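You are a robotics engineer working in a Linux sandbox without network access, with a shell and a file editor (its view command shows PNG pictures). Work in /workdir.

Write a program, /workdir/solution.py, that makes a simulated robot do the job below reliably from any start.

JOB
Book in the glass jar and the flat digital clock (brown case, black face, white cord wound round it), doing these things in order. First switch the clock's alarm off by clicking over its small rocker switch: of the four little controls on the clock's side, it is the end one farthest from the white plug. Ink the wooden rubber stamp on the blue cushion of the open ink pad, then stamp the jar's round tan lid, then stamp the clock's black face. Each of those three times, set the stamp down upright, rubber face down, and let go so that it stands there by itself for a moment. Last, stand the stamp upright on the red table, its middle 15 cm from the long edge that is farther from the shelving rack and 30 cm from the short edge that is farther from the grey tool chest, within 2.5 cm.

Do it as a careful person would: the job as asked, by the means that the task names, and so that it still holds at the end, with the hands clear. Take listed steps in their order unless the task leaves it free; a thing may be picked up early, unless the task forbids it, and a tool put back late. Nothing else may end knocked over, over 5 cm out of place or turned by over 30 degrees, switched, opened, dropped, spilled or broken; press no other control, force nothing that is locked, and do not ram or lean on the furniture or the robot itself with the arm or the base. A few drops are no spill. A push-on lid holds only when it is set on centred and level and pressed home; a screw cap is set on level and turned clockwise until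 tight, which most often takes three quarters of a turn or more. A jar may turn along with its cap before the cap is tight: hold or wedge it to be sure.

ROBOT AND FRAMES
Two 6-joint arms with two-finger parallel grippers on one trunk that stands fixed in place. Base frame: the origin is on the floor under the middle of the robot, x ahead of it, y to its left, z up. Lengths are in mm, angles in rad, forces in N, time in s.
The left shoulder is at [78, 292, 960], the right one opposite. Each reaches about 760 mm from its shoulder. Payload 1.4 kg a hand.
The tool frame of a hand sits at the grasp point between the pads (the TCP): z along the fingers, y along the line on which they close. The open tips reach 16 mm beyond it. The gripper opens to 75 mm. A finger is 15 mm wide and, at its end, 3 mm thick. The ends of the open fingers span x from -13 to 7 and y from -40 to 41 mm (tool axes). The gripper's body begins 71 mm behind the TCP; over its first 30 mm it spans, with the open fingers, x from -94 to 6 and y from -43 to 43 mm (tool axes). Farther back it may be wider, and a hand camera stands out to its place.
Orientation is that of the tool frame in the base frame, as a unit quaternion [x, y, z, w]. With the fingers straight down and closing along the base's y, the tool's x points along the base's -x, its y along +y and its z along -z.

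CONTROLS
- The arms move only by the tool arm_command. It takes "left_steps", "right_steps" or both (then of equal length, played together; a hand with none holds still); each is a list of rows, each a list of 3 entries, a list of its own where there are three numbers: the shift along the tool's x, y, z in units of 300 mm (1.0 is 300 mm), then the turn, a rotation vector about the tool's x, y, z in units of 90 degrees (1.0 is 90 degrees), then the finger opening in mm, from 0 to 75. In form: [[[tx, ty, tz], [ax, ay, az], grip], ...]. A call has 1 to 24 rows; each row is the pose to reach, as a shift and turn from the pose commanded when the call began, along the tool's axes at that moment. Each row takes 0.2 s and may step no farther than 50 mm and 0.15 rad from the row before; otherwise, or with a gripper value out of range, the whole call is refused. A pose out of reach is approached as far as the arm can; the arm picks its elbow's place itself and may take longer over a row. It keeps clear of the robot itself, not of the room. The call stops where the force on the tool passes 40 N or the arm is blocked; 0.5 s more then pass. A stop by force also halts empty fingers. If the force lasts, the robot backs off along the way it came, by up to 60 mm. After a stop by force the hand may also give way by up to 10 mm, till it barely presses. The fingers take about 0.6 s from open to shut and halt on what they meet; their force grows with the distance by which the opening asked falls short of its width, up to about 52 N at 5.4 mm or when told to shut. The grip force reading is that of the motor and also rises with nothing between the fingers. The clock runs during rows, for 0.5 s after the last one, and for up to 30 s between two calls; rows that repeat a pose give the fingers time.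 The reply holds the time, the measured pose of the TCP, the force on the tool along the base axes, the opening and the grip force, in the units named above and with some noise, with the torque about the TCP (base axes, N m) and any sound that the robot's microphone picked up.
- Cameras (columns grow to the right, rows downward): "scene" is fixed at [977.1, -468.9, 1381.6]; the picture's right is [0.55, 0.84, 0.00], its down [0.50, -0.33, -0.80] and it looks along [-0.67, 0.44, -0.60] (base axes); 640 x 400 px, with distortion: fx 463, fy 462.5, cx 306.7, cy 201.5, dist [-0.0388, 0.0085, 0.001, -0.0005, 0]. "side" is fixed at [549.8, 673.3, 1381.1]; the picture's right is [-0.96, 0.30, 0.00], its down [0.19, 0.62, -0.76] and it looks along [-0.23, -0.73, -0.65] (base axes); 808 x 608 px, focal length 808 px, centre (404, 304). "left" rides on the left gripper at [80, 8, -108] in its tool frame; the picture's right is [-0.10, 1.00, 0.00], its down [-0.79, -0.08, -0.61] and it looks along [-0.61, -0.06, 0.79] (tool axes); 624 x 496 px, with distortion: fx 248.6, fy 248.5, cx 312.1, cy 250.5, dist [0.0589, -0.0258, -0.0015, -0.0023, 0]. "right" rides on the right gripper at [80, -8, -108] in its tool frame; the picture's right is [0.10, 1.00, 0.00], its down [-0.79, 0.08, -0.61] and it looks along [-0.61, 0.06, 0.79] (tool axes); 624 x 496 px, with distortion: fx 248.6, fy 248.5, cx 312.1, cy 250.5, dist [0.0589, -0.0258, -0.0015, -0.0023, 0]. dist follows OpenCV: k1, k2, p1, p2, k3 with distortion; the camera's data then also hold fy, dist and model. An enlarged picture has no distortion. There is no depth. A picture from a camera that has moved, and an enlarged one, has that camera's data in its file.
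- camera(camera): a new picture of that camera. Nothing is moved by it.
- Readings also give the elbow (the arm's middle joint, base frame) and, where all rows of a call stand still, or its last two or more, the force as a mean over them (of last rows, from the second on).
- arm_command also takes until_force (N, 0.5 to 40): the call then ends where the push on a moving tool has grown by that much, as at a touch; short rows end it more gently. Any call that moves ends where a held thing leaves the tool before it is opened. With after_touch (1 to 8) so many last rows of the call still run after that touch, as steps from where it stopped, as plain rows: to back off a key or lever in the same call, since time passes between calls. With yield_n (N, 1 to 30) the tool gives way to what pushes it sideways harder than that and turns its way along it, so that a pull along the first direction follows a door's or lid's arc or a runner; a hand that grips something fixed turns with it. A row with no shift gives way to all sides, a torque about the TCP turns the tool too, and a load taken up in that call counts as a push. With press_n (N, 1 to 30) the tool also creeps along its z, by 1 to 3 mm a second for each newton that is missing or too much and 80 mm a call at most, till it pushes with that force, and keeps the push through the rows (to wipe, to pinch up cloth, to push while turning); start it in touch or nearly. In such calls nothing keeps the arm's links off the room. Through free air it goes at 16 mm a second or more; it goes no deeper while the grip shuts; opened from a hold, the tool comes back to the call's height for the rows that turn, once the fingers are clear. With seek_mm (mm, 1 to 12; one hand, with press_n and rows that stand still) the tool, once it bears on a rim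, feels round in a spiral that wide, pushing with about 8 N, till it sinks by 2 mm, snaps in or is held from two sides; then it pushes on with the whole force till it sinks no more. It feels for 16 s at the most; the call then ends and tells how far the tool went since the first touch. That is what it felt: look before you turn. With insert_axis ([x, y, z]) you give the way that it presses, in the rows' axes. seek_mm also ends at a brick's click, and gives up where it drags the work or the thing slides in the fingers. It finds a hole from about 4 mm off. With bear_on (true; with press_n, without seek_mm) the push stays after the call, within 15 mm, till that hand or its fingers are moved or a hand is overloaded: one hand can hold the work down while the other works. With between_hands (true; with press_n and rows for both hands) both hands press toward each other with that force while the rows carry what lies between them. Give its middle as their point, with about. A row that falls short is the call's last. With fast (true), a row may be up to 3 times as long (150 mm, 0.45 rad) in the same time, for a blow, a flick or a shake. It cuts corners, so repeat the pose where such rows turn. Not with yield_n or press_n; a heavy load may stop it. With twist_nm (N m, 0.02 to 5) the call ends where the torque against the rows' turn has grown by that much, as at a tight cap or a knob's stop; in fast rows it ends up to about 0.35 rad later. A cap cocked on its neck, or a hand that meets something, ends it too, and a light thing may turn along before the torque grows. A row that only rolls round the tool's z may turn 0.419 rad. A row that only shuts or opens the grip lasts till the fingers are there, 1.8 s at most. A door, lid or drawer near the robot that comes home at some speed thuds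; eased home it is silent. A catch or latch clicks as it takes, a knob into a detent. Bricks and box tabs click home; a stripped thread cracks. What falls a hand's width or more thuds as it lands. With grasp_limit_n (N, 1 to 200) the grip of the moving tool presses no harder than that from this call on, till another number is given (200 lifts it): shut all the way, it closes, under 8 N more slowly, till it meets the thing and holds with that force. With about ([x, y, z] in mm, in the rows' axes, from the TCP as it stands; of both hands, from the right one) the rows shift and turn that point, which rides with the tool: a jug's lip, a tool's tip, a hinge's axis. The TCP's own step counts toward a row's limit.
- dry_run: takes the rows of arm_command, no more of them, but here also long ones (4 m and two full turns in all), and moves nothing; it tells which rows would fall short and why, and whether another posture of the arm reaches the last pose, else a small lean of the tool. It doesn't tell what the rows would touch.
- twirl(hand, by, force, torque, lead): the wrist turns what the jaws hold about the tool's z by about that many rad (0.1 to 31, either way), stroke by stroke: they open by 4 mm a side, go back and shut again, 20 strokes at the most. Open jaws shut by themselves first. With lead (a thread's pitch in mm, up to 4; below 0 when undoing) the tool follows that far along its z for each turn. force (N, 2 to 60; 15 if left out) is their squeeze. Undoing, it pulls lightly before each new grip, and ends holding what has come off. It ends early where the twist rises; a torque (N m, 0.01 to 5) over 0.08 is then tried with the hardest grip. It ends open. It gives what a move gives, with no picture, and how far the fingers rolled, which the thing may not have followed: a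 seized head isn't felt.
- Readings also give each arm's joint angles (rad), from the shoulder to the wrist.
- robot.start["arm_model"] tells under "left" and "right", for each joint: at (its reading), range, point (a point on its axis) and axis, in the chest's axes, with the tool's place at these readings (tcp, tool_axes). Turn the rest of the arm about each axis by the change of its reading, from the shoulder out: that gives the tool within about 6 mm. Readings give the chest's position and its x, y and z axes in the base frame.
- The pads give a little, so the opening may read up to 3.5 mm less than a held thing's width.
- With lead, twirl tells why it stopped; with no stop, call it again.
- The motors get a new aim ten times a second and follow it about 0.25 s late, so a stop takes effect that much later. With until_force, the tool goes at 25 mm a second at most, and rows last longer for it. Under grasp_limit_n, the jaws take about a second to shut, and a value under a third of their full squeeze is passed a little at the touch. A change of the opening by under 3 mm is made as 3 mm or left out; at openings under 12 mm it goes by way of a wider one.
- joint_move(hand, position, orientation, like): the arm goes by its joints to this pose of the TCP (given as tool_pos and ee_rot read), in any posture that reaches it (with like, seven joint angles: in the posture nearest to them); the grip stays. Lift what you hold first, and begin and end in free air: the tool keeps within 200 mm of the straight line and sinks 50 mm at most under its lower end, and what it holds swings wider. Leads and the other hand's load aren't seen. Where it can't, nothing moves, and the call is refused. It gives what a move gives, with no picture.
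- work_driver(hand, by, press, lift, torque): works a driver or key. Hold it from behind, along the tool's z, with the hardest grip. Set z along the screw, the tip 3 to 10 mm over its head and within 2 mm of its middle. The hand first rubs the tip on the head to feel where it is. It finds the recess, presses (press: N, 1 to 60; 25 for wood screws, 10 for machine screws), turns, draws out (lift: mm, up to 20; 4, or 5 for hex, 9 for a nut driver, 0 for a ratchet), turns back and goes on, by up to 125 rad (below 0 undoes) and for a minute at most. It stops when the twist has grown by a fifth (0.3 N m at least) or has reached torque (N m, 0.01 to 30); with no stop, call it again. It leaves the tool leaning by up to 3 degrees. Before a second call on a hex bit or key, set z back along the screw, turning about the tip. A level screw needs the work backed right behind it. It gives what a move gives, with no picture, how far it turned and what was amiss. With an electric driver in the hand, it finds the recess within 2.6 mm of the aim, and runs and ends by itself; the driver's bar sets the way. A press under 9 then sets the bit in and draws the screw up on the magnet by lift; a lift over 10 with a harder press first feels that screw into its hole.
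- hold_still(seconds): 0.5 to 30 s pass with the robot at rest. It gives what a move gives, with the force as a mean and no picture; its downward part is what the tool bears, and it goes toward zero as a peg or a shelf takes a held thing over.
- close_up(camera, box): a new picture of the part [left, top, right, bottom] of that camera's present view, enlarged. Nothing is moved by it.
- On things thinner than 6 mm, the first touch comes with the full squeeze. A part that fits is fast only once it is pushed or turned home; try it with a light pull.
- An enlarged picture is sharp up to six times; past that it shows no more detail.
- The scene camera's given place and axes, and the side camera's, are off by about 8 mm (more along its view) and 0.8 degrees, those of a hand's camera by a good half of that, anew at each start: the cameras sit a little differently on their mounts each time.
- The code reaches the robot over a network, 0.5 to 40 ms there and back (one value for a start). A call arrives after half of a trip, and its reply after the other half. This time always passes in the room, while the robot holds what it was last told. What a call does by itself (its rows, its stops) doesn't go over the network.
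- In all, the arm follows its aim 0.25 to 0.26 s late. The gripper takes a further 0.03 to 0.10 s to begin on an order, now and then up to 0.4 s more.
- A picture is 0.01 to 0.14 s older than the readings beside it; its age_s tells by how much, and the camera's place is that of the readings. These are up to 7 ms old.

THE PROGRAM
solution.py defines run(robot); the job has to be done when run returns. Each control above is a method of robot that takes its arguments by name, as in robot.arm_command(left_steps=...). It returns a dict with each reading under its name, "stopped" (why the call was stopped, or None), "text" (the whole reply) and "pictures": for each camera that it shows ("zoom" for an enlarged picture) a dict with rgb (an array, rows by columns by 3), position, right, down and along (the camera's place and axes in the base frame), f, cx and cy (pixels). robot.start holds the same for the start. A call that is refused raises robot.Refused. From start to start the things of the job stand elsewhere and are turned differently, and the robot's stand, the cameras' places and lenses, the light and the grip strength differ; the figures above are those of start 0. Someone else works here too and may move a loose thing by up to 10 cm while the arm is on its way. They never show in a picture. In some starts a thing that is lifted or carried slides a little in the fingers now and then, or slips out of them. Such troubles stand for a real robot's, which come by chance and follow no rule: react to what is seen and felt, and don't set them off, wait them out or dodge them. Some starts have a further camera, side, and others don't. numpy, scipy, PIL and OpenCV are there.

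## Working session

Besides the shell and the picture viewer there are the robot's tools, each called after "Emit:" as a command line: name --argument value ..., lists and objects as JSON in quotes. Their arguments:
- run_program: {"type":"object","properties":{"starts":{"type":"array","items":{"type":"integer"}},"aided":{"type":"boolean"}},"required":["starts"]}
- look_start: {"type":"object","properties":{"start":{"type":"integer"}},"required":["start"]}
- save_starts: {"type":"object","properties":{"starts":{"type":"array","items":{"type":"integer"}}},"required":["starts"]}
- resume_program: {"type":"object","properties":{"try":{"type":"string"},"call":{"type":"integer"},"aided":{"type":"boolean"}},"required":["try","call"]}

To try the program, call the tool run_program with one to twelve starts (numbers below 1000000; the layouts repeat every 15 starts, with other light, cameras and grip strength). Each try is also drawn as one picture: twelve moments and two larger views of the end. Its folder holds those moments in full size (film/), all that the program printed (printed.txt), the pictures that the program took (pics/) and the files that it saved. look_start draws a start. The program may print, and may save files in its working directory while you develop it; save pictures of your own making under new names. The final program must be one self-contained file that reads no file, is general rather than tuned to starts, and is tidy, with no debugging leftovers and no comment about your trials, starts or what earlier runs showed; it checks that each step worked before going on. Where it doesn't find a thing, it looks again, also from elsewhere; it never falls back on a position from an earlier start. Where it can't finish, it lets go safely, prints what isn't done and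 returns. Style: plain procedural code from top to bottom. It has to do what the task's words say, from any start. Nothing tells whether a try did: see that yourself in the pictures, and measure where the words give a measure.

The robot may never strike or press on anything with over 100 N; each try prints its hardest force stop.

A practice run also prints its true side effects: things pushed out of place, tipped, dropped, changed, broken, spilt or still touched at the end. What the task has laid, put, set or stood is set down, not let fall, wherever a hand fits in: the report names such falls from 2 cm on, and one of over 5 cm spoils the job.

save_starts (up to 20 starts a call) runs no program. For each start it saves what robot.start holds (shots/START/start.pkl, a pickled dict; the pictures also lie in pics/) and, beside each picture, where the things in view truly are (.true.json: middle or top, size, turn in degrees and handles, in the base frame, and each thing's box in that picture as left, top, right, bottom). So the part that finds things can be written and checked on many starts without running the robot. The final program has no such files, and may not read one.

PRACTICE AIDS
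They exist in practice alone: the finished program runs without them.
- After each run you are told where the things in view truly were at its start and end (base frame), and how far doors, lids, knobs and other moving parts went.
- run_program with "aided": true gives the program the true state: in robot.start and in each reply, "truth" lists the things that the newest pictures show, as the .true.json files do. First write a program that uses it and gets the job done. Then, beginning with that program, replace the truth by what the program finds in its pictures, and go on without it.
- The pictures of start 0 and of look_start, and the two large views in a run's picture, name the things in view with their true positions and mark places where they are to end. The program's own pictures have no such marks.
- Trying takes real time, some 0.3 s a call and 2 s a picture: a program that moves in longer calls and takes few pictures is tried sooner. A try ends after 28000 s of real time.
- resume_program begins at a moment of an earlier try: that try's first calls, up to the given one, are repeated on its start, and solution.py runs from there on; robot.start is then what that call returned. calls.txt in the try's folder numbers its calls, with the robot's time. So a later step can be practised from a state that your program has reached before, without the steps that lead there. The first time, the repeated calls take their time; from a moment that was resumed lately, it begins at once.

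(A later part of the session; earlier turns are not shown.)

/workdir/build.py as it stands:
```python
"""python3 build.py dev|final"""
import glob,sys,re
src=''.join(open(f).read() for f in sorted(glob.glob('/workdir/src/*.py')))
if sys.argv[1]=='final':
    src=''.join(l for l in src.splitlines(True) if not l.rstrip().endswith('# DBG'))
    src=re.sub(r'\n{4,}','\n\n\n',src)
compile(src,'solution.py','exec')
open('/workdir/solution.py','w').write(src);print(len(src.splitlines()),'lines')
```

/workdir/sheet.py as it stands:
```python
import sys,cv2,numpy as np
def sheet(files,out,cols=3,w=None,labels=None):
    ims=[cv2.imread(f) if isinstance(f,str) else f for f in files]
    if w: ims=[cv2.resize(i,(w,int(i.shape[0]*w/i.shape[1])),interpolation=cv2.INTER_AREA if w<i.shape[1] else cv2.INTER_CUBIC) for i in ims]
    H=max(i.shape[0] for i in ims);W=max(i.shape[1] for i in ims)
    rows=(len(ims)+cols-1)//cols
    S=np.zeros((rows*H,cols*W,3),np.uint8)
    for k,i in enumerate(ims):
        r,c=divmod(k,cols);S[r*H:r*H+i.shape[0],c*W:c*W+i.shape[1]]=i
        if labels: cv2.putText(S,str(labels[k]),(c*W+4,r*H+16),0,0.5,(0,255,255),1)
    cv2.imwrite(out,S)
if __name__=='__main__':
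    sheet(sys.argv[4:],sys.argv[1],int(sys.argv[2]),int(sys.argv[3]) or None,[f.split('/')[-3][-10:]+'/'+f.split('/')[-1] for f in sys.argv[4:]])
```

View /workdir/runs/022_start110/film.png

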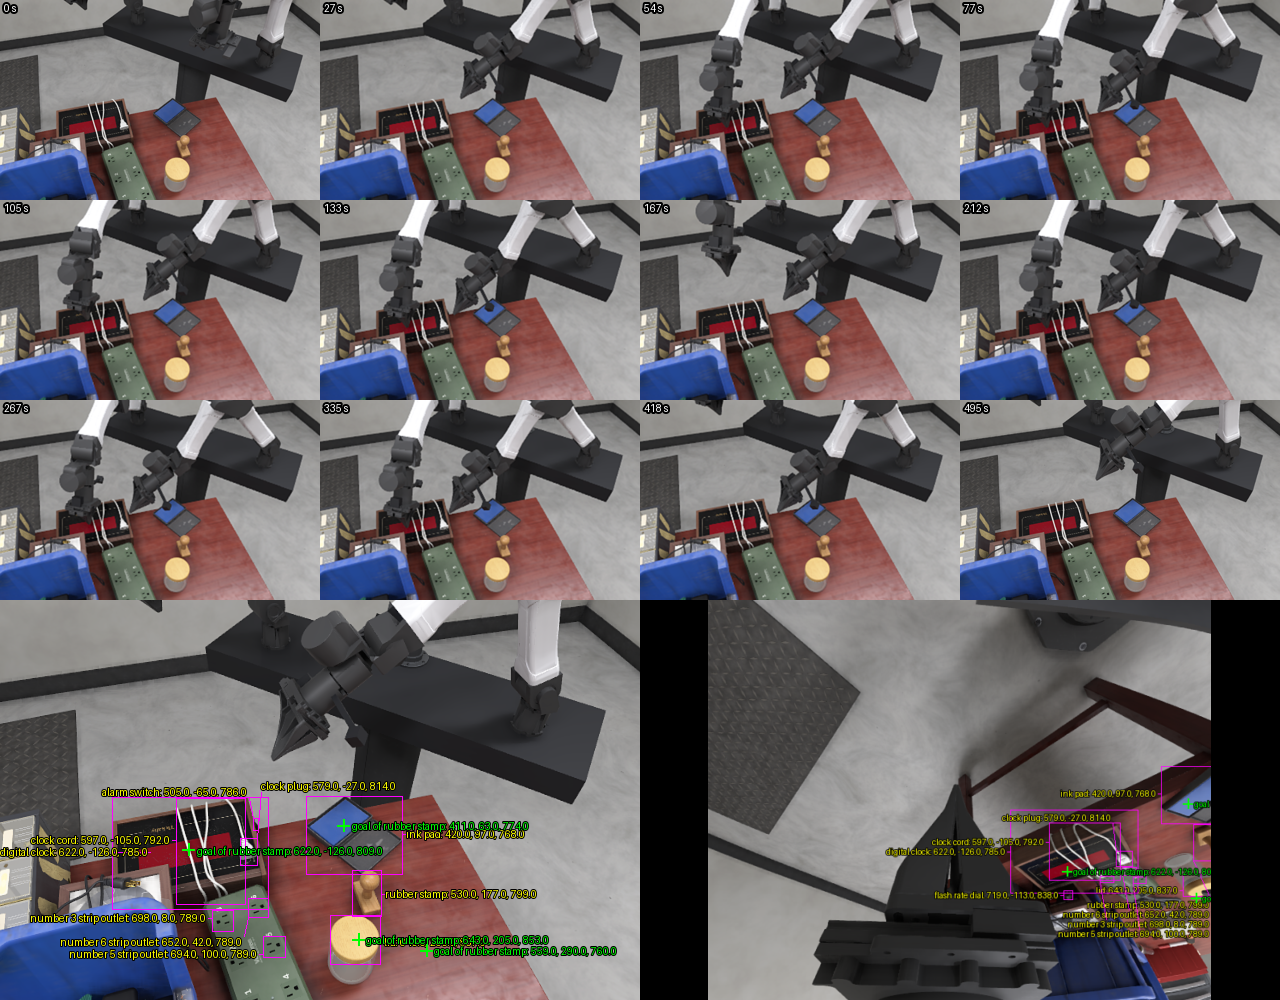

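```bash
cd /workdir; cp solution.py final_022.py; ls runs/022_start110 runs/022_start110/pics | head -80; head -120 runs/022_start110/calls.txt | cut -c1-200
```

```text
runs/022_start110:
calls.txt
film
film.png
pics
printed.txt
solution.py

runs/022_start110/pics:
000_left.json
000_left.png
000_right.json
000_right.png
000_scene.json
000_scene.png
000_side.json
000_side.png
002_left.json
002_left.png
006_left.json
006_left.png
014_left.json
014_left.png
015_zoom.json
015_zoom.png
036_left.json
036_left.png
038_left.json
038_left.png
040_left.json
040_left.png
043_left.json
043_left.png
045_left.json
045_left.png
047_left.json
047_left.png
060_left.json
060_left.png
061_zoom.json
061_zoom.png
082_left.json
082_left.png
085_left.json
085_left.png
087_left.json
087_left.png
091_left.json
091_left.png
093_left.json
093_left.png
095_left.json
095_left.png
107_left.json
107_left.png
108_zoom.json
108_zoom.png
127_left.json
127_left.png
130_left.json
130_left.png
132_left.json
132_left.png
135_left.json
135_left.png
137_left.json
137_left.png
139_left.json
139_left.png
150_left.json
150_left.png
151_zoom.json
151_zoom.png
162_left.json
162_left.png
167_left.json
167_left.png
170_left.json
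170_left.png
173_left.json
1 3.6 s arm_command
2 3.6 s camera
3 9.0 s arm_command
4 11.4 s arm_command
5 11.4 s camera
6 16.9 s arm_command
7 22.2 s arm_command
8 24.1 s arm_command
9 27.3 s arm_command
10 27.3 s camera
11 27.3 s close_up
12 33.0 s arm_command
13 36.4 s arm_command
14 38.0 s arm_command
15 39.5 s arm_command
16 41.0 s arm_command
17 42.5 s arm_command
18 44.1 s arm_command
19 45.6 s arm_command
20 47.1 s arm_command
21 48.6 s arm_command
22 50.2 s arm_command
23 53.5 s arm_command
24 56.2 s arm_command
25 57.8 s arm_command
26 59.1 s arm_command
27 59.1 s camera
28 61.1 s arm_command
29 61.1 s camera
30 63.2 s arm_command
31 63.2 s camera
32 65.1 s arm_command
33 65.1 s camera
34 67.5 s arm_command
35 67.5 s camera
36 69.8 s arm_command
37 69.8 s camera
38 72.0 s arm_command
39 74.1 s arm_command
40 77.5 s arm_command
41 79.6 s arm_command
42 82.9 s arm_command
43 88.2 s arm_command
44 90.6 s arm_command
45 93.1 s arm_command
46 93.1 s camera
47 93.2 s close_up
48 98.8 s arm_command
49 102.1 s arm_command
50 103.8 s arm_command
51 105.3 s arm_command
52 107.0 s arm_command
53 108.5 s arm_command
54 110.1 s arm_command
55 111.6 s arm_command
56 113.2 s arm_command
57 114.7 s arm_command
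58 116.2 s arm_command
59 117.7 s arm_command
60 121.0 s arm_command
61 123.6 s arm_command
62 125.1 s arm_command
63 125.1 s camera
64 127.5 s arm_command
65 128.9 s arm_command
66 128.9 s camera
67 130.7 s arm_command
68 130.7 s camera
69 132.7 s arm_command
70 133.8 s arm_command
71 133.8 s camera
72 136.1 s arm_command
73 136.2 s camera
74 138.5 s arm_command
75 138.5 s camera
76 140.1 s arm_command
77 142.2 s arm_command
78 145.6 s arm_command
79 147.7 s arm_command
80 151.1 s arm_command
81 156.4 s arm_command
82 159.0 s arm_command
83 161.5 s arm_command
84 161.5 s camera
85 161.6 s close_up
86 167.1 s arm_command
87 170.4 s arm_command
88 171.9 s arm_command
89 173.5 s arm_command
90 175.0 s arm_command
91 176.5 s arm_command
92 178.0 s arm_command
93 179.5 s arm_command
94 181.1 s arm_command
95 182.6 s arm_command
96 184.1 s arm_command
97 185.6 s arm_command
98 189.0 s arm_command
99 191.5 s arm_command
100 193.0 s arm_command
101 193.0 s camera
102 195.0 s arm_command
103 196.3 s arm_command
104 196.3 s camera
105 198.2 s arm_command
106 198.2 s camera
107 200.2 s arm_command
108 200.2 s camera
109 202.5 s arm_command
110 202.5 s camera
111 204.8 s arm_command
112 204.8 s camera
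113 206.7 s arm_command
114 208.8 s arm_command
115 212.1 s arm_command
116 214.3 s arm_command
117 217.6 s arm_command
118 222.9 s arm_command
119 225.7 s arm_command
120 228.2 s arm_command
```

```bash
cd /workdir && grep -n "DBG" src/*.py | cut -c1-220; cat sm.py; cat show.py
```

```text
src/1_head.py:9:import pickle, time, traceback  # DBG
src/1_head.py:31:LOG = open('log.txt', 'w') if __name__ != 'lib' else None  # DBG
src/1_head.py:32:TAPE, CALLS = [], [0]  # DBG
src/1_head.py:33:def log(*a):  # DBG
src/1_head.py:34:    with np.printoptions(precision=1, suppress=True, linewidth=200):  # DBG
src/1_head.py:35:        print(*[round(float(x), 2) if isinstance(x, (float, np.floating)) else x for x in a], file=LOG, flush=True)  # DBG
src/1_head.py:36:def note(what, view, f):  # DBG
src/1_head.py:37:    log('   ' + what, f['kind'], brief(f['pose']), f['count'], f['share'])  # DBG
src/1_head.py:38:    TAPE.append(('fit', view.get('n'), f['kind'], f['pose'], f['count'], f['share']))  # DBG
src/1_head.py:39:def truth(job, *names):  # DBG
src/1_head.py:40:    return [(t['name'][:9], t.get('top', t.get('centre')), t.get('yaw'), t.get('tilt'), t.get('now')) for t in job['reply'].get('truth', []) if t['name'] in names]  # DBG
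src/1_head.py:41:TEST = dict()  # DBG
src/1_head.py:42:def hook_drop(job, kind, goal):  # DBG
src/1_head.py:43:    if TEST.get('drop') == kind:  # DBG
src/1_head.py:44:        TEST['drop'] = None; rng = TEST['rng']  # DBG
src/1_head.py:45:        here = hand_pose(job); top = max(here[2, 3], goal[2, 3], 915)  # DBG
src/1_head.py:46:        move(job, backed(here, 0, top - here[2, 3]))  # DBG
src/1_head.py:47:        move(job, between(hand_pose(job), backed(goal, 0, top - goal[2, 3]), rng.uniform(.2, .8)))  # DBG
src/1_head.py:48:        move(job, hand_pose(job) @ pose(turn=(rng.uniform(-.5, .5), rng.uniform(.3, .6), 0)))  # DBG
src/1_head.py:49:        set_grip(job, 60); set_grip(job, 0); look(job); log('HOOK dropped', kind, truth(job, 'rubber stamp'))  # DBG
src/1_head.py:50:def hook_move(job, kind):  # DBG
src/1_head.py:51:    if kind in TEST.get('move', []) and kind in job['places'] and (kind != 'stamp' or TEST['rng'].uniform() < .5):  # DBG
src/1_head.py:52:        TEST['move'].remove(kind); rng = TEST['rng']; a = rng.uniform(0, 6.28); r = rng.uniform(50, 100)  # DBG
src/1_head.py:53:        job['places'][kind] = nudged(job['places'][kind], np.r_[r * np.cos(a), r * np.sin(a), 0, 0, 0, rng.uniform(-.3, .3)]); log('HOOK moved', kind, r * np.cos(a), r * np.sin(a))  # DBG
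src/1_head.py:54:def brief(T):  # DBG
src/1_head.py:55:    return '(%.1f %.1f %.1f yaw %.1f lean %.1f)' % (*T[:3, 3], np.degrees(yaw_of(T)), np.degrees(lean_of(T)))  # DBG
src/2_vision.py:191:    for f in sorted(fits, key=lambda f: -merit(f))[:1]:  # DBG
src/2_vision.py:192:        note('best%d' % len(fits), view, f)  # DBG
src/2_vision.py:292:    log('lens', x, len(matches), (abs(edge_misfit(first, matches, np.eye(4), pose(LENS + x, turn_of(camera)))) < 1.5).sum())  # DBG
src/2_vision.py:320:    log('hand', np.degrees(x[:3]), job['level'] + x[3], (abs(misfit(x)) < 1.5).mean(), x[4 + 3 * len(kinds):].reshape(-1, 6)[:, :3].ravel())  # DBG
src/3_arm.py:100:    TAPE.append(('cmd', job['side'], rows[-1], {k: v for k, v in job['reply'].items() if k != 'pictures'}))  # DBG
src/3_arm.py:101:    odd = [l for l in job['reply']['text'].split('\n') if not l.startswith(('left_', 'right_', 'time', 'chest')) and 'joints allow' not in l]  # DBG
src/3_arm.py:102:    if odd or job['reply']['stopped']:  # DBG
src/3_arm.py:103:        log('   !!', odd, job['reply']['stopped'])  # DBG
src/3_arm.py:104:    CALLS[0] += 1  # DBG
src/3_arm.py:125:        log('  move%s %d' % (job['side'][0], len(rows)), brief(goal @ pose(turn=(0, np.pi, 0))), 'err', hand_pose(job)[:3, 3] - goal[:3, 3], np.degrees(turn_of(hand_pose(job) @ inverse(goal))), 'F', np.a
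src/3_arm.py:150:            log('  lowered', np.array(gaps), np.array(job['reply'][job['side'] + '_wrist_force']))  # DBG
src/3_arm.py:152:    log('  NOT lowered', np.array(gaps))  # DBG
src/3_arm.py:173:    log('  grip', opening, job['reply']['left_grip_width'], job['reply']['left_finger_force'], 'at', hand_pose(job)[:3, 3], 'F', np.array(job['reply']['left_wrist_force']))  # DBG
src/3_arm.py:204:    log(' travel', len(ways), [round(w[0]) for w in ways])  # DBG
src/4_job.py:11:    CALLS[0] += 1  # DBG
src/4_job.py:12:    job['n'] = view['n'] = job.get('n', 0) + 1  # DBG
src/4_job.py:13:    log('  look', view['n'], '#', CALLS[0])  # DBG
src/4_job.py:14:    TAPE.append(('view', view['n'], CALLS[0], {k: v for k, v in job['reply'].items() if k != 'pictures'}, {k: job[k] for k in ('gains', 'lens', 'twist', 'level', 'held')}, dict(job['places'])))  # DBG
src/4_job.py:28:    note('held', view, found)  # DBG
src/4_job.py:37:    log('   in hand: knob', apply(job['held'], KNOB), 'axis', np.degrees(np.arctan2(job['held'][:2, 2], -job['held'][2, 2])), 'w', job['reply']['left_grip_width'], truth(job, 'rubber stamp'))  # DBG
src/4_job.py:61:    note('near', view, found)  # DBG
src/4_job.py:68:        if distance(found['pose'], last) >= 20: log('MOVED', kind, brief(last), brief(found['pose']))  # DBG
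src/4_job.py:71:        log('LOST', kind)  # DBG
src/4_job.py:93:                log('FOUND', kind, brief(found['pose']), truth(job, 'rubber stamp', 'lid', 'ink pad'))  # DBG
src/4_job.py:113:        log('survey', {k: brief(T) for k, T in job['places'].items()})  # DBG
src/4_job.py:136:    log('ROCKER on/off', on, off, truth(job, 'alarm switch'))  # DBG
src/4_job.py:146:        log('HOLD', apply(inverse(job['places']['clock']) @ hand_pose(helper), FINGERTIP) - HOLD, np.array(helper['reply']['right_wrist_force']))  # DBG
src/4_job.py:148:    log('HOLD', apply(inverse(job['places']['clock']) @ hand_pose(helper), FINGERTIP) - HOLD, np.array(helper['reply']['right_wrist_force']))  # DBG
src/4_job.py:164:        log('  tip', force, stray, np.array(job['reply']['left_wrist_force']) @ clock[:3, :3], truth(job, 'alarm switch'))  # DBG
src/4_job.py:268:            chosen = np.degrees([heading_of(best) - bearing(job, best[:3, 3]), np.pi - lean_of(best), yaw] + ([heading_of(give) - bearing(job, give[:3, 3]), np.pi - lean_of(give)] if kind else []))  # DB
src/4_job.py:271:    if least: log('PLAN', kind, chosen, least, askew)  # DBG
src/4_job.py:300:    hook_move(job, 'stamp')  # DBG
src/4_job.py:346:    hook_drop(job, kind, peek(give())); hook_move(job, kind)  # DBG
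src/4_job.py:350:        log('NOT SET', kind, holding(job))  # DBG
src/4_job.py:355:    log('  release at', (inverse(spot_on(job, kind)) @ job['places']['stamp'])[:3, 3], truth(job, 'rubber stamp'))  # DBG
src/4_job.py:358:    CALLS[0] += 1  # DBG
src/4_job.py:372:    log('STOOD', kind, kind in job['places'] and (inverse(spot_on(job, kind)) @ stamp)[:3, 3], truth(job, 'rubber stamp', dict(pad='ink pad', jar='lid', clock='digital clock').get(kind)))  # DBG
src/4_job.py:389:                log('MEASURED', share, (inverse(spot_on(job, 'table')) @ put)[:3, 3], truth(job, 'rubber stamp', 'red table'))  # DBG
src/4_job.py:409:    log('LAID', [(w[0], round(w[1], 1)) for w in ways if w[0]][::3])  # DBG
src/4_job.py:418:        log('TRY', kind, job['reply']['time'])  # DBG
src/4_job.py:420:            log('DROPPED', truth(job, 'rubber stamp'))  # DBG
src/4_job.py:427:            log('ASIDE')  # DBG
src/4_job.py:441:    TEST['rng'] = rng = np.random.default_rng(int(start['pictures']['left']['rgb'].sum()))  # DBG
src/4_job.py:442:    TEST.update(drop=['pad', 'jar', 'clock', 'table'][rng.integers(4)])  # DBG
src/4_job.py:453:        log(traceback.format_exc())  # DBG
src/4_job.py:460:    finally:  # DBG
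src/4_job.py:461:        pickle.dump(TAPE, open('tape.pkl', 'wb'))  # DBG
"""python3 sm.py RUN [v]: one-line-per-event summary of dev logs"""
import sys,glob,re,numpy as np
for d in sorted(glob.glob('runs/%s*'%sys.argv[1]),key=lambda d:int(d.split('start')[1])):
    out=[];t=''
    for l in open(d+'/log.txt'):
        l=l.rstrip();m=re.search(r' t ([\d.]+) #',l)
        if m:t=m.group(1)
        w=l.split()
        if not w: continue
        if w[0]=='ROCKER': out.append('R%s/%s'%(w[2],w[3]))
        elif w[0]=='tip': tip=w[1]
        elif 'click' in l and '!!' in l: out.append('click@'+(tip if 'tip' in dir() else '?'))
        elif '!!' in l: out.append('!!%s(t%s)'%(l[6:70 if 'reach' not in l else 32],t))
        elif w[0]=='STOOD': out.append('%s%s'%(w[1],re.sub(r'\s+',' ',l[l.index(w[1])+len(w[1]):].split("[(")[0]).strip()))
        elif w[0]=='MEASURED':
            a=re.search(r"'rubber st', \[(\S+), (\S+),",l);b=re.search(r"'red table', \[(\S+), (\S+),",l);e=''
            if a and b:
                v=np.array([float(a[1])-float(b[1])+592,float(a[2])-float(b[2])+131]);e='true %.0f %.0f'%((v[0]+v[1])*.707,(v[1]-v[0])*.707)
            out.append('M'+re.sub(r'\s+',' ',l[9:].split("[(")[0])+e)
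        elif w[0] in('NOT','MOVED','LOST','FOUND','DROPPED','ASIDE','Traceback','HOOK') or 'Error' in w[0]: out.append('<%s t%s>'%(' '.join(l.split("[(")[0].split()[:2 if w[0]=='FOUND' else 14]),t))
    print(d[9:],'t',t,' '.join(out)[:int(sys.argv[2]) if len(sys.argv)>2 else 900])
"""python3 show.py RUN n1 n2 ... [crop=x0,y0,x1,y1] [s=scale] [c=cols] : overlays of logged fits"""
import lib,sys,pickle,json,glob,cv2,numpy as np
from sheet import sheet
L=lib.load('4')
def loadpic(f):
    p=json.load(open(f.replace('.png','.json')));p['rgb']=cv2.imread(f)[...,::-1].copy();return p
def views(run):
    tape=pickle.load(open(run+'/tape.pkl','rb'));files=sorted(f for f in glob.glob(run+'/pics/*.png') if not f.split('/')[-1].startswith('000') and ('left' in f or 'zoom' in f))
    V=[t for t in tape if t[0]=='view'];out={}
    byn={int(f.split('/')[-1][:3]):f for f in files};lefts=[f for f in files if 'left' in f]
    if len(files)==len(V): lefts=files
    for t,f in zip(V,lefts): out[t[1]]=(t,f,[(x[2],x[3],x[4],x[5]) for x in tape if x[0]=='fit' and x[1]==t[1]])
    return out
def build(e):
    t,f,fits=e;job=dict(t[4],reply=t[3],places=dict(t[5]));return job,L.make_view(job,loadpic(f))
if __name__=='__main__':
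    run=glob.glob('runs/'+sys.argv[1]+'*')[0];o=dict(a.split('=') for a in sys.argv[2:] if '=' in a);V=views(run);ims=[];lab=[];s=float(o.get('s',1))
    for n in [int(a) for a in sys.argv[2:] if '=' not in a]:
        job,v=build(V[n]);im=lib.draw(L,v,[(k,T) for k,T,c,sh in V[n][2]] if 'raw' not in o else [],s)
        if 'crop' in o: x0,y0,x1,y1=[int(int(a)*s) for a in o['crop'].split(',')];im=im[y0:y1,x0:x1]
        ims.append(im);lab.append('%d '%n+' '.join('%s %d %.2f'%(k,c,sh) for k,T,c,sh in V[n][2]))
    sheet(ims,'v/a.png',int(o.get('c',3)),None,lab)
```

```bash
cd /workdir && sed -i '/TEST.update(drop=/d' src/4_job.py && python3 build.py dev && grep -n "TEST.update" solution.py
```

```text
1166 lines
```

Emit:
run_program --starts '[110]' --aided true

```text
start 110: the program ran to its end; ended at 507 s after 278 calls; force stops 0; side effects: none; picture: runs/023_start110/film.png
truly, at the start (base frame, mm): alarm switch middle [505.0, -65.0, 786.0], turned to 12.0 degrees (shut -12.0, open 12.0); rubber stamp middle [530.0, 177.0, 799.0], turned -135.0 degrees; ink pad top [411.0, 63.0, 774.0], turned -15.0 degrees; lid middle [643.0, 205.0, 837.0], turned -135.0 degrees; digital clock middle [621.0, -126.0, 785.0], turned -135.0 degrees; red table top [1150.0, 421.0, 760.0], turned -135.0 degrees; ink pad middle [420.0, 97.0, 768.0], turned -15.0 degrees; hour button middle [572.0, 1.0, 786.0], slid to -0.0 (shut 0.0, open 2.0); clock plug middle [579.0, -26.0, 814.0], turned -42.0 degrees; frosted glass jar middle [643.0, 205.0, 797.0], turned -135.0 degrees; number 6 strip outlet middle [652.0, 42.0, 789.0], slid to -0.0 (shut 0.0, open 0.0)
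truly, at the end (base frame, mm): alarm switch middle [505.0, -65.0, 786.0], turned to 12.0 degrees (shut -12.0, open 12.0); rubber stamp middle [530.0, 177.0, 799.0], turned -135.0 degrees; ink pad top [411.0, 63.0, 774.0], turned -15.0 degrees; lid middle [643.0, 205.0, 837.0], turned -135.0 degrees; digital clock middle [621.0, -126.0, 785.0], turned -135.0 degrees; red table top [1150.0, 421.0, 760.0], turned -135.0 degrees; clock plug middle [579.0, -27.0, 814.0], turned -42.0 degrees; alarm set button middle [528.0, -43.0, 786.0], slid to -0.0 (shut 0.0, open 2.0); minute button middle [548.0, -23.0, 786.0], slid to -0.0 (shut 0.0, open 2.0); hour button middle [572.0, 1.0, 786.0], slid to -0.0 (shut 0.0, open 2.0); clock cord middle [597.0, -105.0, 792.0]; ink pad middle [420.0, 97.0, 768.0], turned -15.0 degrees; number 6 strip outlet middle [652.0, 42.0, 789.0], slid to -0.0 (shut 0.0, open 0.0); number 3 strip outlet middle [698.0, 8.0, 789.0], slid to -0.0 (shut 0.0, open 0.0); flash rate dial middle [719.0, -113.0, 838.0], turned to 0.0 degrees (shut 0.0, open 270.0); number 5 strip outlet middle [694.0, 100.0, 789.0], slid to -0.0 (shut 0.0, open 0.0)
truly, parts that move: alarm switch turns from -12 (shut) to 12 (open) degrees: 12 at the start, 12 to 12 on the way, 12 at the end; hour button slides from 0 (shut) to 2 (open) mm: -0 at the start, -0 to -0 on the way, -0 at the end; number 6 strip outlet slides from 0 (shut) to 0 (open) mm: -0 at the start, -0 to -0 on the way, -0 at the end; number 5 strip outlet slides from 0 (shut) to 0 (open) mm: -0 at the start, -0 to -0 on the way, -0 at the end; number 3 strip outlet slides from 0 (shut) to 0 (open) mm: -0 at the start, -0 to -0 on the way, -0 at the end; number 2 strip outlet slides from 0 (shut) to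 0 (open) mm: -0 at the start, -0 to -0 on the way, -0 at the end; minute button slides from 0 (shut) to 2 (open) mm: -0 at the start, -0 to -0 on the way, -0 at the end; alarm set button slides from 0 (shut) to 2 (open) mm: -0 at the start, -0 to -0 on the way, -0 at the end
Stopped: the rocker does not click over. Not done: switch the alarm off; ink the stamp; stamp the jar's lid; stamp the clock's face; stand the stamp on the table.
```

```bash
cd /workdir && head -135 runs/023_start110/log.txt | grep -v "best" | cut -c1-210
```

```text
 travel 1 [128]
  movel 15 (430.0 80.0 1000.0 yaw -30.8 lean 15.0) err [-1.4  3.3  2.1] [0.1 0.1 0.6] F [-4.   2.4 -1.9] w 75.0 el 0.97 t 3.6 # 1
  look 1 # 2
 travel 1 [168]
  movel 24 (340.0 160.0 960.0 yaw -26.6 lean 40.0) err [ 26.  -24.4   8.1] [ 3.4  6.4 -1.6] F [ 2.7 -2.4  1.3] w 75.0 el 1.99 t 9.0 # 3
  movel 9 (340.0 160.0 960.0 yaw -26.6 lean 40.0) err [ 0.9 -0.6  1.3] [-0.1 -0.1  0. ] F [ 3.1 -2.6  1.8] w 75.0 el 2.26 t 11.3 # 4
  look 2 # 5
lens [-0.8  3.1 -3.7] 175 146
hand [ 0.4  0.2 -0. ] 767.39 0.96 [-2.6  2.4 -1.2  0.5  0.7 -2.2  2.1 -3.1  3.4]
hand [-0.1 -0.2 -0.3] 768.24 0.98 [-2.4  2.1 -1.5 -0.   0.7 -2.3  2.4 -2.8  3.8]
survey {'stamp': '(521.0 179.9 768.2 yaw 41.8 lean 0.0)', 'jar': '(634.6 209.2 768.2 yaw 6.4 lean 0.0)', 'pad': '(402.4 65.1 768.2 yaw -15.0 lean 0.0)', 'table': '(231.2 187.8 768.2 yaw 45.2 lean 0.0)', 'clock'
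  grip 0 0.0 36.9 at [340.8 160.4 960.5] F [ 2.4 -3.   1.3]
 travel 2 [-10, 45]
  movel 24 (456.5 -18.0 960.5 yaw -129.9 lean 52.0) err [-11.5  17.6   1.1] [-4.   3.3  5.9] F [-3.   3.4  1.1] w 0.0 el 2.03 t 21.9 # 7
  movel 7 (456.5 -18.0 960.5 yaw -129.9 lean 52.0) err [ 0.5 -0.4  0.1] [-0.2  0.1  0.2] F [-3.3  4.2 -0.6] w 0.0 el 1.97 t 23.9 # 8
  movel 13 (456.5 -18.0 855.0 yaw -129.9 lean 52.0) err [ 2.7 -4.3  5.9] [-0.6 -0.4 -0.4] F [ 0.2 -0.4  1.7] w 0.0 el 2.11 t 27.0 # 9
  look 3 # 10
   near clock (616.7 -110.2 767.2 yaw 45.7 lean 1.1) 330 0.63
  look 4 # 11
ROCKER on/off 0.74 0.44 [('alarm swi', [505.0, -65.0, 786.0], None, None, 12.0)]
  mover 23 (570.8 -152.6 977.2 yaw 16.1 lean 30.0) err [-0.2 -2.   3.5] [ 0.2 -0.3  0. ] F [-9.7 -4.3 -5. ] w 0.0 el 0.81 t 32.8 # 12
  mover 14 (638.0 -133.2 862.2 yaw 16.1 lean 30.0) err [ -6.2  -2.3 -13. ] [-0.4  2.   0.2] F [6.6 0.2 0. ] w 0.0 el 0.33 t 36.1 # 13
  mover 5 (635.5 -134.1 842.2 yaw 16.1 lean 29.2) err [6.1 2.8 5. ] [ 0.1 -1.4 -0.1] F [ 4.3  0.5 -0.1] w 0.0 el 0.38 t 37.6 # 14
  mover 5 (639.4 -132.4 840.2 yaw 16.1 lean 30.2) err [-1.9 -0.2  2.1] [ 0.  -0.1 -0. ] F [-10.  -3.  -1.] w 0.0 el 0.54 t 39.1 # 15
  mover 5 (637.8 -132.9 835.3 yaw 16.1 lean 30.1) err [3.4 1.6 9.4] [ 0.1 -0.8 -0. ] F [1.6 0.1 1.9] w 0.0 el 0.49 t 40.7 # 16
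  mover 5 (639.3 -132.4 837.7 yaw 16.1 lean 30.4) err [-0.6 -0.6 -2.9] [-0.   0.2 -0.1] F [-2.3 -1.6  0.5] w 0.0 el 0.54 t 42.2 # 17
  mover 5 (638.3 -133.1 827.8 yaw 16.0 lean 30.1) err [ 0.  -0.2  3.1] [ 0.  -0.2 -0.1] F [-2.  -0.3  1. ] w 0.0 el 0.58 t 43.7 # 18
  mover 5 (638.1 -133.2 823.9 yaw 16.0 lean 30.1) err [ 0.2 -0.2 -0.8] [-0.   0.2 -0.1] F [-3.9  0.   0.6] w 0.0 el 0.59 t 45.3 # 19
  mover 5 (638.1 -133.3 816.1 yaw 16.0 lean 30.0) err [0.9 0.2 4. ] [ 0.  -0.2 -0.1] F [-1.5 -0.6  2.2] w 0.0 el 0.6 t 46.8 # 20
  mover 5 (638.4 -133.1 813.1 yaw 16.0 lean 30.1) err [1.7 0.2 5.1] [ 0.2 -0.7  0.2] F [8.  1.9 5.2] w 0.0 el 0.64 t 48.3 # 21
  mover 5 (638.8 -133.1 811.2 yaw 16.2 lean 30.3) err [2.9 1.3 6.5] [ 0.2 -1.1 -0. ] F [2.9 0.9 5.8] w 0.0 el 0.66 t 49.8 # 22
  mover 5 (639.5 -132.6 810.7 yaw 16.1 lean 30.6) err [3.1 0.8 6.5] [ 0.2 -0.9 -0. ] F [-5.9 -0.9  5. ] w 0.0 el 0.65 t 51.4 # 23
  lowered [ 22.   20.   15.1  17.5   7.6   3.7  -4.1  -7.1  -9.   -9.5 -10. ] [-5.9 -0.9  5. ]
HOLD [ 4.5 -2.5 -9.7] [-5.9 -0.9  5. ]
HOLD [ -1.7   1.4 -19.4] [-7.6 -2.6 25.5]
  movel 11 (473.2 -19.3 798.9 yaw -129.3 lean 52.0) err [-5.4  2.  -6. ] [ 0.8  0.4 -0.6] F [-2.4  2.9  2.2] w 0.0 el 2.09 t 57.4 # 25
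  movel 5 (473.2 -19.3 798.9 yaw -129.3 lean 52.0) err [ 2.2 -1.9  1.1] [-0.2 -0.2 -0.1] F [-3.2  2.5  0.6] w 0.0 el 2.06 t 58.9 # 26
  movel 4 (473.2 -19.3 798.9 yaw -129.3 lean 52.0) err [ 1.5 -1.5  0.6] [ 0.  -0.2 -0.1] F [ 0.9 -1.1  0.8] w 0.0 el 2.07 t 60.3 # 27
  look 5 # 28
   near clock (619.3 -109.3 766.6 yaw 46.5 lean 1.0) 326 0.56
  movel 7 (487.8 -31.0 798.3 yaw -128.5 lean 52.0) err [-1.8  1.   2.6] [-0.5 -0.1 -0.3] F [-3.   1.6  1.6] w 0.0 el 2.0 t 62.7 # 29
  movel 4 (487.8 -31.0 798.3 yaw -128.5 lean 52.0) err [ 0.4  0.7 -1. ] [0.1 0.  0.4] F [-2.7  2.5  1.8] w 0.0 el 1.97 t 64.1 # 30
  look 6 # 31
   near clock (617.0 -110.8 766.5 yaw 45.9 lean 1.2) 324 0.54
  movel 4 (490.2 -34.3 798.2 yaw -129.1 lean 52.0) err [0.2 1.3 0.6] [-0.  -0.1  0.6] F [-3.   1.9  2.4] w 0.0 el 1.96 t 65.9 # 32
  look 7 # 33
   near clock (618.0 -110.1 766.7 yaw 46.3 lean 1.0) 343 0.58
  movel 4 (493.0 -36.4 798.5 yaw -128.7 lean 52.0) err [ 0.6 -1.2 -0.4] [-0.2  0.1 -0.1] F [-2.1  1.9  1.1] w 0.0 el 1.94 t 67.8 # 34
  movel 3 (493.0 -36.4 798.5 yaw -128.7 lean 52.0) err [ 1.1 -0.7 -0.4] [-0.2  0.1 -0.1] F [-1.7  1.1  1.9] w 0.0 el 1.94 t 69.0 # 35
  movel 3 (493.0 -36.4 798.5 yaw -128.7 lean 52.0) err [-0.  -0.6 -1.3] [ 0.3  0.1 -0.2] F [-0.3 -0.6  0.4] w 0.0 el 1.94 t 70.1 # 36
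  look 8 # 37
   near clock (617.7 -111.3 767.1 yaw 45.9 lean 1.0) 323 0.54
  tip 2 [-0.2  0.1 -1.7] [-0.6 -0.2  0.4] [('alarm swi', [505.0, -65.0, 786.0], None, None, 12.0)]
  look 9 # 39
   near clock (617.4 -111.1 767.2 yaw 45.9 lean 1.1) 331 0.56
  tip 4 [-0.1 -2.5  1.3] [ 0.4 -1.   0.2] [('alarm swi', [505.0, -65.0, 786.0], None, None, 12.0)]
  look 10 # 41
   near clock (617.3 -111.4 767.5 yaw 45.9 lean 1.1) 338 0.58
  tip 6 [-0.2 -6.8  6.1] [-1.   1.4  0.2] [('alarm swi', [505.0, -65.0, 786.0], None, None, 12.0)]
  movel 8 (475.1 -22.5 810.7 yaw -129.5 lean 54.0) err [ -2.2   2.9 -10.8] [ 1.   1.  -0.1] F [ 2.4 -1.9 -2.2] w 0.0 el 2.08 t 78.6 # 43
  mover 8 (632.6 -134.1 846.7 yaw 16.2 lean 31.4) err [  2.9   0.3 -28.5] [-0.2  0.7 -0. ] F [4.5 1.6 0.8] w 0.0 el 0.72 t 83.9 # 45
  mover 14 (597.1 -144.9 950.0 yaw 16.2 lean 30.7) err [ -7.8  -1.8 -16.1] [-1.4  5.   0.1] F [4.5 1.3 0.1] w 0.0 el 0.48 t 87.2 # 46
  mover 24 (270.0 -440.0 1010.0 yaw 0.0 lean 0.0) err [ 55.9  50.5 -10.2] [ 1.  -5.3  2.9] F [ 3.5 -1.1  0.4] w 0.0 el 1.61 t 92.6 # 47
  mover 11 (270.0 -440.0 1010.0 yaw 0.0 lean 0.0) err [ 0.5  0.8 -0.1] [ 0.5 -0.1  0. ] F [ 0.5  0.5 -1.5] w 0.0 el 1.63 t 95.3 # 48
 travel 1 [1]
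  movel 10 (457.9 -8.5 854.2 yaw -129.1 lean 52.0) err [ 1.7 -1.6  4.9] [-0.5 -0.7 -0.2] F [ 2.4 -2.1 -2.3] w 0.0 el 2.15 t 97.8 # 49
  look 11 # 50
   near clock (615.4 -110.7 768.1 yaw 45.8 lean 1.0) 370 0.68
  look 12 # 51
ROCKER on/off 0.72 0.43 [('alarm swi', [505.0, -65.0, 786.0], None, None, 12.0)]
  mover 24 (569.6 -153.0 978.1 yaw 16.1 lean 30.0) err [-3.7 -2.7  1.8] [-0.4 -0.   0.1] F [1.4 0.2 0.6] w 0.0 el 0.85 t 103.5 # 52
  mover 14 (636.8 -133.6 863.1 yaw 16.1 lean 30.0) err [ 6.3  1.  14.6] [ 0.4 -2.3  0. ] F [-1.6 -1.   2.2] w 0.0 el 0.27 t 106.9 # 53
  mover 5 (639.3 -133.2 870.7 yaw 16.1 lean 30.9) err [ -9.2  -3.  -31. ] [-1.   3.8 -0.1] F [ 5.1  1.1 -2.2] w 0.0 el 0.3 t 108.4 # 54
  mover 5 (634.1 -134.7 832.7 yaw 16.0 lean 28.8) err [ 4.2  1.3 15.1] [ 0.4 -1.7  0. ] F [5.6 1.6 0.3] w 0.0 el 0.52 t 110.1 # 55
  mover 5 (637.4 -133.5 840.8 yaw 16.1 lean 30.2) err [2.2 0.7 4.8] [ 0.1 -0.2  0. ] F [5.9 1.5 1.9] w 0.0 el 0.48 t 111.6 # 56
  mover 5 (637.9 -133.3 838.6 yaw 16.1 lean 30.2) err [-4.  -1.1 -7.3] [-0.2  0.8 -0. ] F [-1.1 -0.2  0.4] w 0.0 el 0.6 t 113.2 # 57
  mover 5 (635.6 -133.9 824.3 yaw 16.1 lean 29.7) err [ 1.3 -0.1  7.1] [ 0.  -0.3 -0. ] F [-5.1 -2.   0.6] w 0.0 el 0.59 t 114.7 # 58
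  mover 5 (636.8 -133.8 824.4 yaw 16.1 lean 30.0) err [2.  1.6 3.3] [ 0.1 -0.5 -0. ] F [7.7 1.1 1.1] w 0.0 el 0.61 t 116.2 # 59
  mover 5 (637.6 -133.1 820.7 yaw 16.1 lean 30.2) err [ 0.5 -0.2 -2.8] [ 0.1 -0.1  0. ] F [-4.5 -1.4  1.5] w 0.0 el 0.64 t 117.7 # 60
  mover 5 (637.3 -133.5 810.9 yaw 16.1 lean 30.1) err [1.3 0.4 6.6] [ 0.1 -0.5  0. ] F [-5.6 -1.7  3.8] w 0.0 el 0.66 t 119.3 # 61
  mover 5 (637.5 -133.4 810.5 yaw 16.1 lean 30.3) err [2.1 0.4 7.3] [ 0.3 -0.7  0. ] F [2.  1.1 4.6] w 0.0 el 0.68 t 120.8 # 62
  mover 5 (637.9 -133.4 810.8 yaw 16.1 lean 30.4) err [2.9 0.8 6.5] [ 0.3 -0.8 -0.1] F [-7.6 -2.8  4. ] w 0.0 el 0.67 t 122.3 # 63
  lowered [ 49.6  11.6  19.7  17.5   3.2   3.3  -0.4 -10.2 -10.6 -10.3 -10.8] [-7.6 -2.8  4. ]
HOLD [  3.8  -2.3 -10.6] [-7.6 -2.8  4. ]
HOLD [ -1.7   0.9 -18.2] [-6.4 -2.3 26.7]
  movel 11 (471.7 -20.2 799.8 yaw -129.2 lean 52.0) err [-4.4  2.3  4.3] [0.3 0.3 0.2] F [-2.7  3.1  2.2] w 0.0 el 2.09 t 128.3 # 65
  movel 5 (471.7 -20.2 799.8 yaw -129.2 lean 52.0) err [-0.5  0.2 -0.9] [0.1 0.1 0.4] F [-2.8  2.5  2.3] w 0.0 el 2.08 t 129.9 # 66
  look 13 # 67
   near clock (619.1 -108.9 766.5 yaw 46.6 lean 0.9) 335 0.58
  movel 7 (487.4 -30.9 798.2 yaw -128.4 lean 52.0) err [ 1.9 -3.1  4.1] [-0.8 -0.6 -0.4] F [-3.3  1.9  1.3] w 0.0 el 1.98 t 132.3 # 68
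  movel 4 (487.4 -30.9 798.2 yaw -128.4 lean 52.0) err [ 2.  -1.6  2.4] [-0.6 -0.3 -0.2] F [-1.1  0.3  1.8] w 0.0 el 1.98 t 133.7 # 69
  movel 4 (487.4 -30.9 798.2 yaw -128.4 lean 52.0) err [ 0.6 -0.3 -0.3] [0.1 0.  0. ] F [0.  0.6 1.5] w 0.0 el 1.98 t 135.0 # 70
  look 14 # 71
   near clock (618.5 -110.2 766.7 yaw 46.4 lean 1.0) 332 0.56
  movel 4 (491.0 -35.0 798.5 yaw -128.6 lean 52.0) err [-2.2  3.2 -3.2] [0.4 0.3 0.3] F [-4.9  5.   3.2] w 0.0 el 1.96 t 136.9 # 72
  movel 4 (491.0 -35.0 798.5 yaw -128.6 lean 52.0) err [-0.2  0.5 -0.5] [0.3 0.4 0.2] F [-0.8  1.9  1.4] w 0.0 el 1.95 t 138.2 # 73
  look 15 # 74
   near clock (617.2 -111.7 766.9 yaw 45.8 lean 1.1) 326 0.54
  movel 4 (492.8 -37.0 798.6 yaw -129.2 lean 52.0) err [-0.8  0.2  0.3] [0.  0.1 0.2] F [-1.   0.5  0.6] w 0.0 el 1.94 t 140.2 # 75
  look 16 # 76
```

```bash
cd /workdir && grep -n "tip\|ROCKER\|HOLD" runs/023_start110/log.txt | cut -c1-150
```

```text
47:ROCKER on/off 0.74 0.44 [('alarm swi', [505.0, -65.0, 786.0], None, None, 12.0)]
61:HOLD [ 4.5 -2.5 -9.7] [-5.9 -0.9  5. ]
62:HOLD [ -1.7   1.4 -19.4] [-7.6 -2.6 25.5]
84:  tip 2 [-0.2  0.1 -1.7] [-0.6 -0.2  0.4] [('alarm swi', [505.0, -65.0, 786.0], None, None, 12.0)]
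88:  tip 4 [-0.1 -2.5  1.3] [ 0.4 -1.   0.2] [('alarm swi', [505.0, -65.0, 786.0], None, None, 12.0)]
91:  tip 6 [-0.2 -6.8  6.1] [-1.   1.4  0.2] [('alarm swi', [505.0, -65.0, 786.0], None, None, 12.0)]
102:ROCKER on/off 0.72 0.43 [('alarm swi', [505.0, -65.0, 786.0], None, None, 12.0)]
116:HOLD [  3.8  -2.3 -10.6] [-7.6 -2.8  4. ]
117:HOLD [ -1.7   0.9 -18.2] [-6.4 -2.3 26.7]
138:  tip 2 [-0.9  0.5  0.3] [-0.3  1.1  0.6] [('alarm swi', [505.0, -65.0, 786.0], None, None, 12.0)]
142:  tip 4 [-1.7 -3.4  4.5] [-0.   3.2  0.1] [('alarm swi', [505.0, -65.0, 786.0], None, None, 12.0)]
146:  tip 6 [ -2.7 -11.7  12.5] [-1.   3.5  0.7] [('alarm swi', [505.0, -65.0, 786.0], None, None, 12.0)]
157:ROCKER on/off 0.74 0.42 [('alarm swi', [505.0, -65.0, 786.0], None, None, 12.0)]
171:HOLD [  4.5  -2.  -10.2] [ 0.6 -0.7  6.6]
172:HOLD [ -0.8   0.8 -17.6] [-5.2 -2.  26.5]
193:  tip 2 [ 0.5 -0.6  0.1] [0.4 4.  2.2] [('alarm swi', [505.0, -65.0, 786.0], None, None, 12.0)]
197:  tip 4 [-0.3 -4.6  3.6] [0.8 3.3 0.3] [('alarm swi', [505.0, -65.0, 786.0], None, None, 12.0)]
201:  tip 6 [ -3.  -11.9  10.4] [0.5 2.8 1.1] [('alarm swi', [505.0, -65.0, 786.0], None, None, 12.0)]
212:ROCKER on/off 0.75 0.46 [('alarm swi', [505.0, -65.0, 786.0], None, None, 12.0)]
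226:HOLD [  4.2  -1.9 -10.6] [4.2 1.  5.3]
227:HOLD [ -1.2   0.9 -18.5] [-5.  -2.  27.4]
246:  tip 2 [1.4 0.6 0.2] [0.5 3.5 2. ] [('alarm swi', [505.0, -65.0, 786.0], None, None, 12.0)]
250:  tip 4 [-0.3 -4.3  3.5] [-0.2  1.2  0.3] [('alarm swi', [505.0, -65.0, 786.0], None, None, 12.0)]
253:  tip 6 [ -2.6 -13.3  12.2] [0.6 1.7 2.9] [('alarm swi', [505.0, -65.0, 786.0], None, None, 12.0)]
264:ROCKER on/off 0.73 0.44 [('alarm swi', [505.0, -65.0, 786.0], None, None, 12.0)]
278:HOLD [  4.1  -2.4 -10.5] [-2.9 -0.7  5.7]
279:HOLD [ -1.6   1.6 -19.2] [-6.4 -2.2 27.1]
298:  tip 2 [ 1.1 -0.9 -0.4] [0.3 3.7 2.5] [('alarm swi', [505.0, -65.0, 786.0], None, None, 12.0)]
302:  tip 4 [ 1.2 -4.9  3.7] [0.4 2.  1.6] [('alarm swi', [505.0, -65.0, 786.0], None, None, 12.0)]
305:  tip 6 [  0.1 -12.   10.6] [0.3 3.3 1.3] [('alarm swi', [505.0, -65.0, 786.0], None, None, 12.0)]
316:ROCKER on/off 0.75 0.43 [('alarm swi', [505.0, -65.0, 786.0], None, None, 12.0)]
330:HOLD [  4.3  -2.9 -10.6] [2.5 0.9 6.8]
331:HOLD [ -0.6   0.4 -17.8] [-3.5 -0.3 26.6]
350:  tip 2 [ 3.1  0.6 -2.2] [ 0.3  0.4 -1.1] [('alarm swi', [505.0, -65.0, 786.0], None, None, 12.0)]
354:  tip 4 [ 1.9 -1.8 -0. ] [-0.4  3.3  0.3] [('alarm swi', [505.0, -65.0, 786.0], None, None, 12.0)]
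358:  tip 6 [ 0.  -8.1  6.6] [-0.3  0.8  0.1] [('alarm swi', [505.0, -65.0, 786.0], None, None, 12.0)]
369:ROCKER on/off 0.73 0.45 [('alarm swi', [505.0, -65.0, 786.0], None, None, 12.0)]
383:HOLD [  3.5  -1.8 -10.7] [1.  0.3 5.7]
384:HOLD [ -2.2   0.3 -17.7] [-4.9 -1.2 26.9]
402:  tip 2 [ 0.8 -0.1 -1. ] [-0.8  4.1  1.7] [('alarm swi', [505.0, -65.0, 786.0], None, None, 12.0)]
406:  tip 4 [-0.  -4.1  2.3] [-0.7  3.1  1.4] [('alarm swi', [505.0, -65.0, 786.0], None, None, 12.0)]
410:  tip 6 [ -1.9 -13.   10.8] [-0.6  0.9  1. ] [('alarm swi', [505.0, -65.0, 786.0], None, None, 12.0)]
```

```bash
cd /workdir && python3 show.py 023_start110 3 8 9 10 crop=100,100,560,420 s=2 c=2
```

```text
(no output)
```

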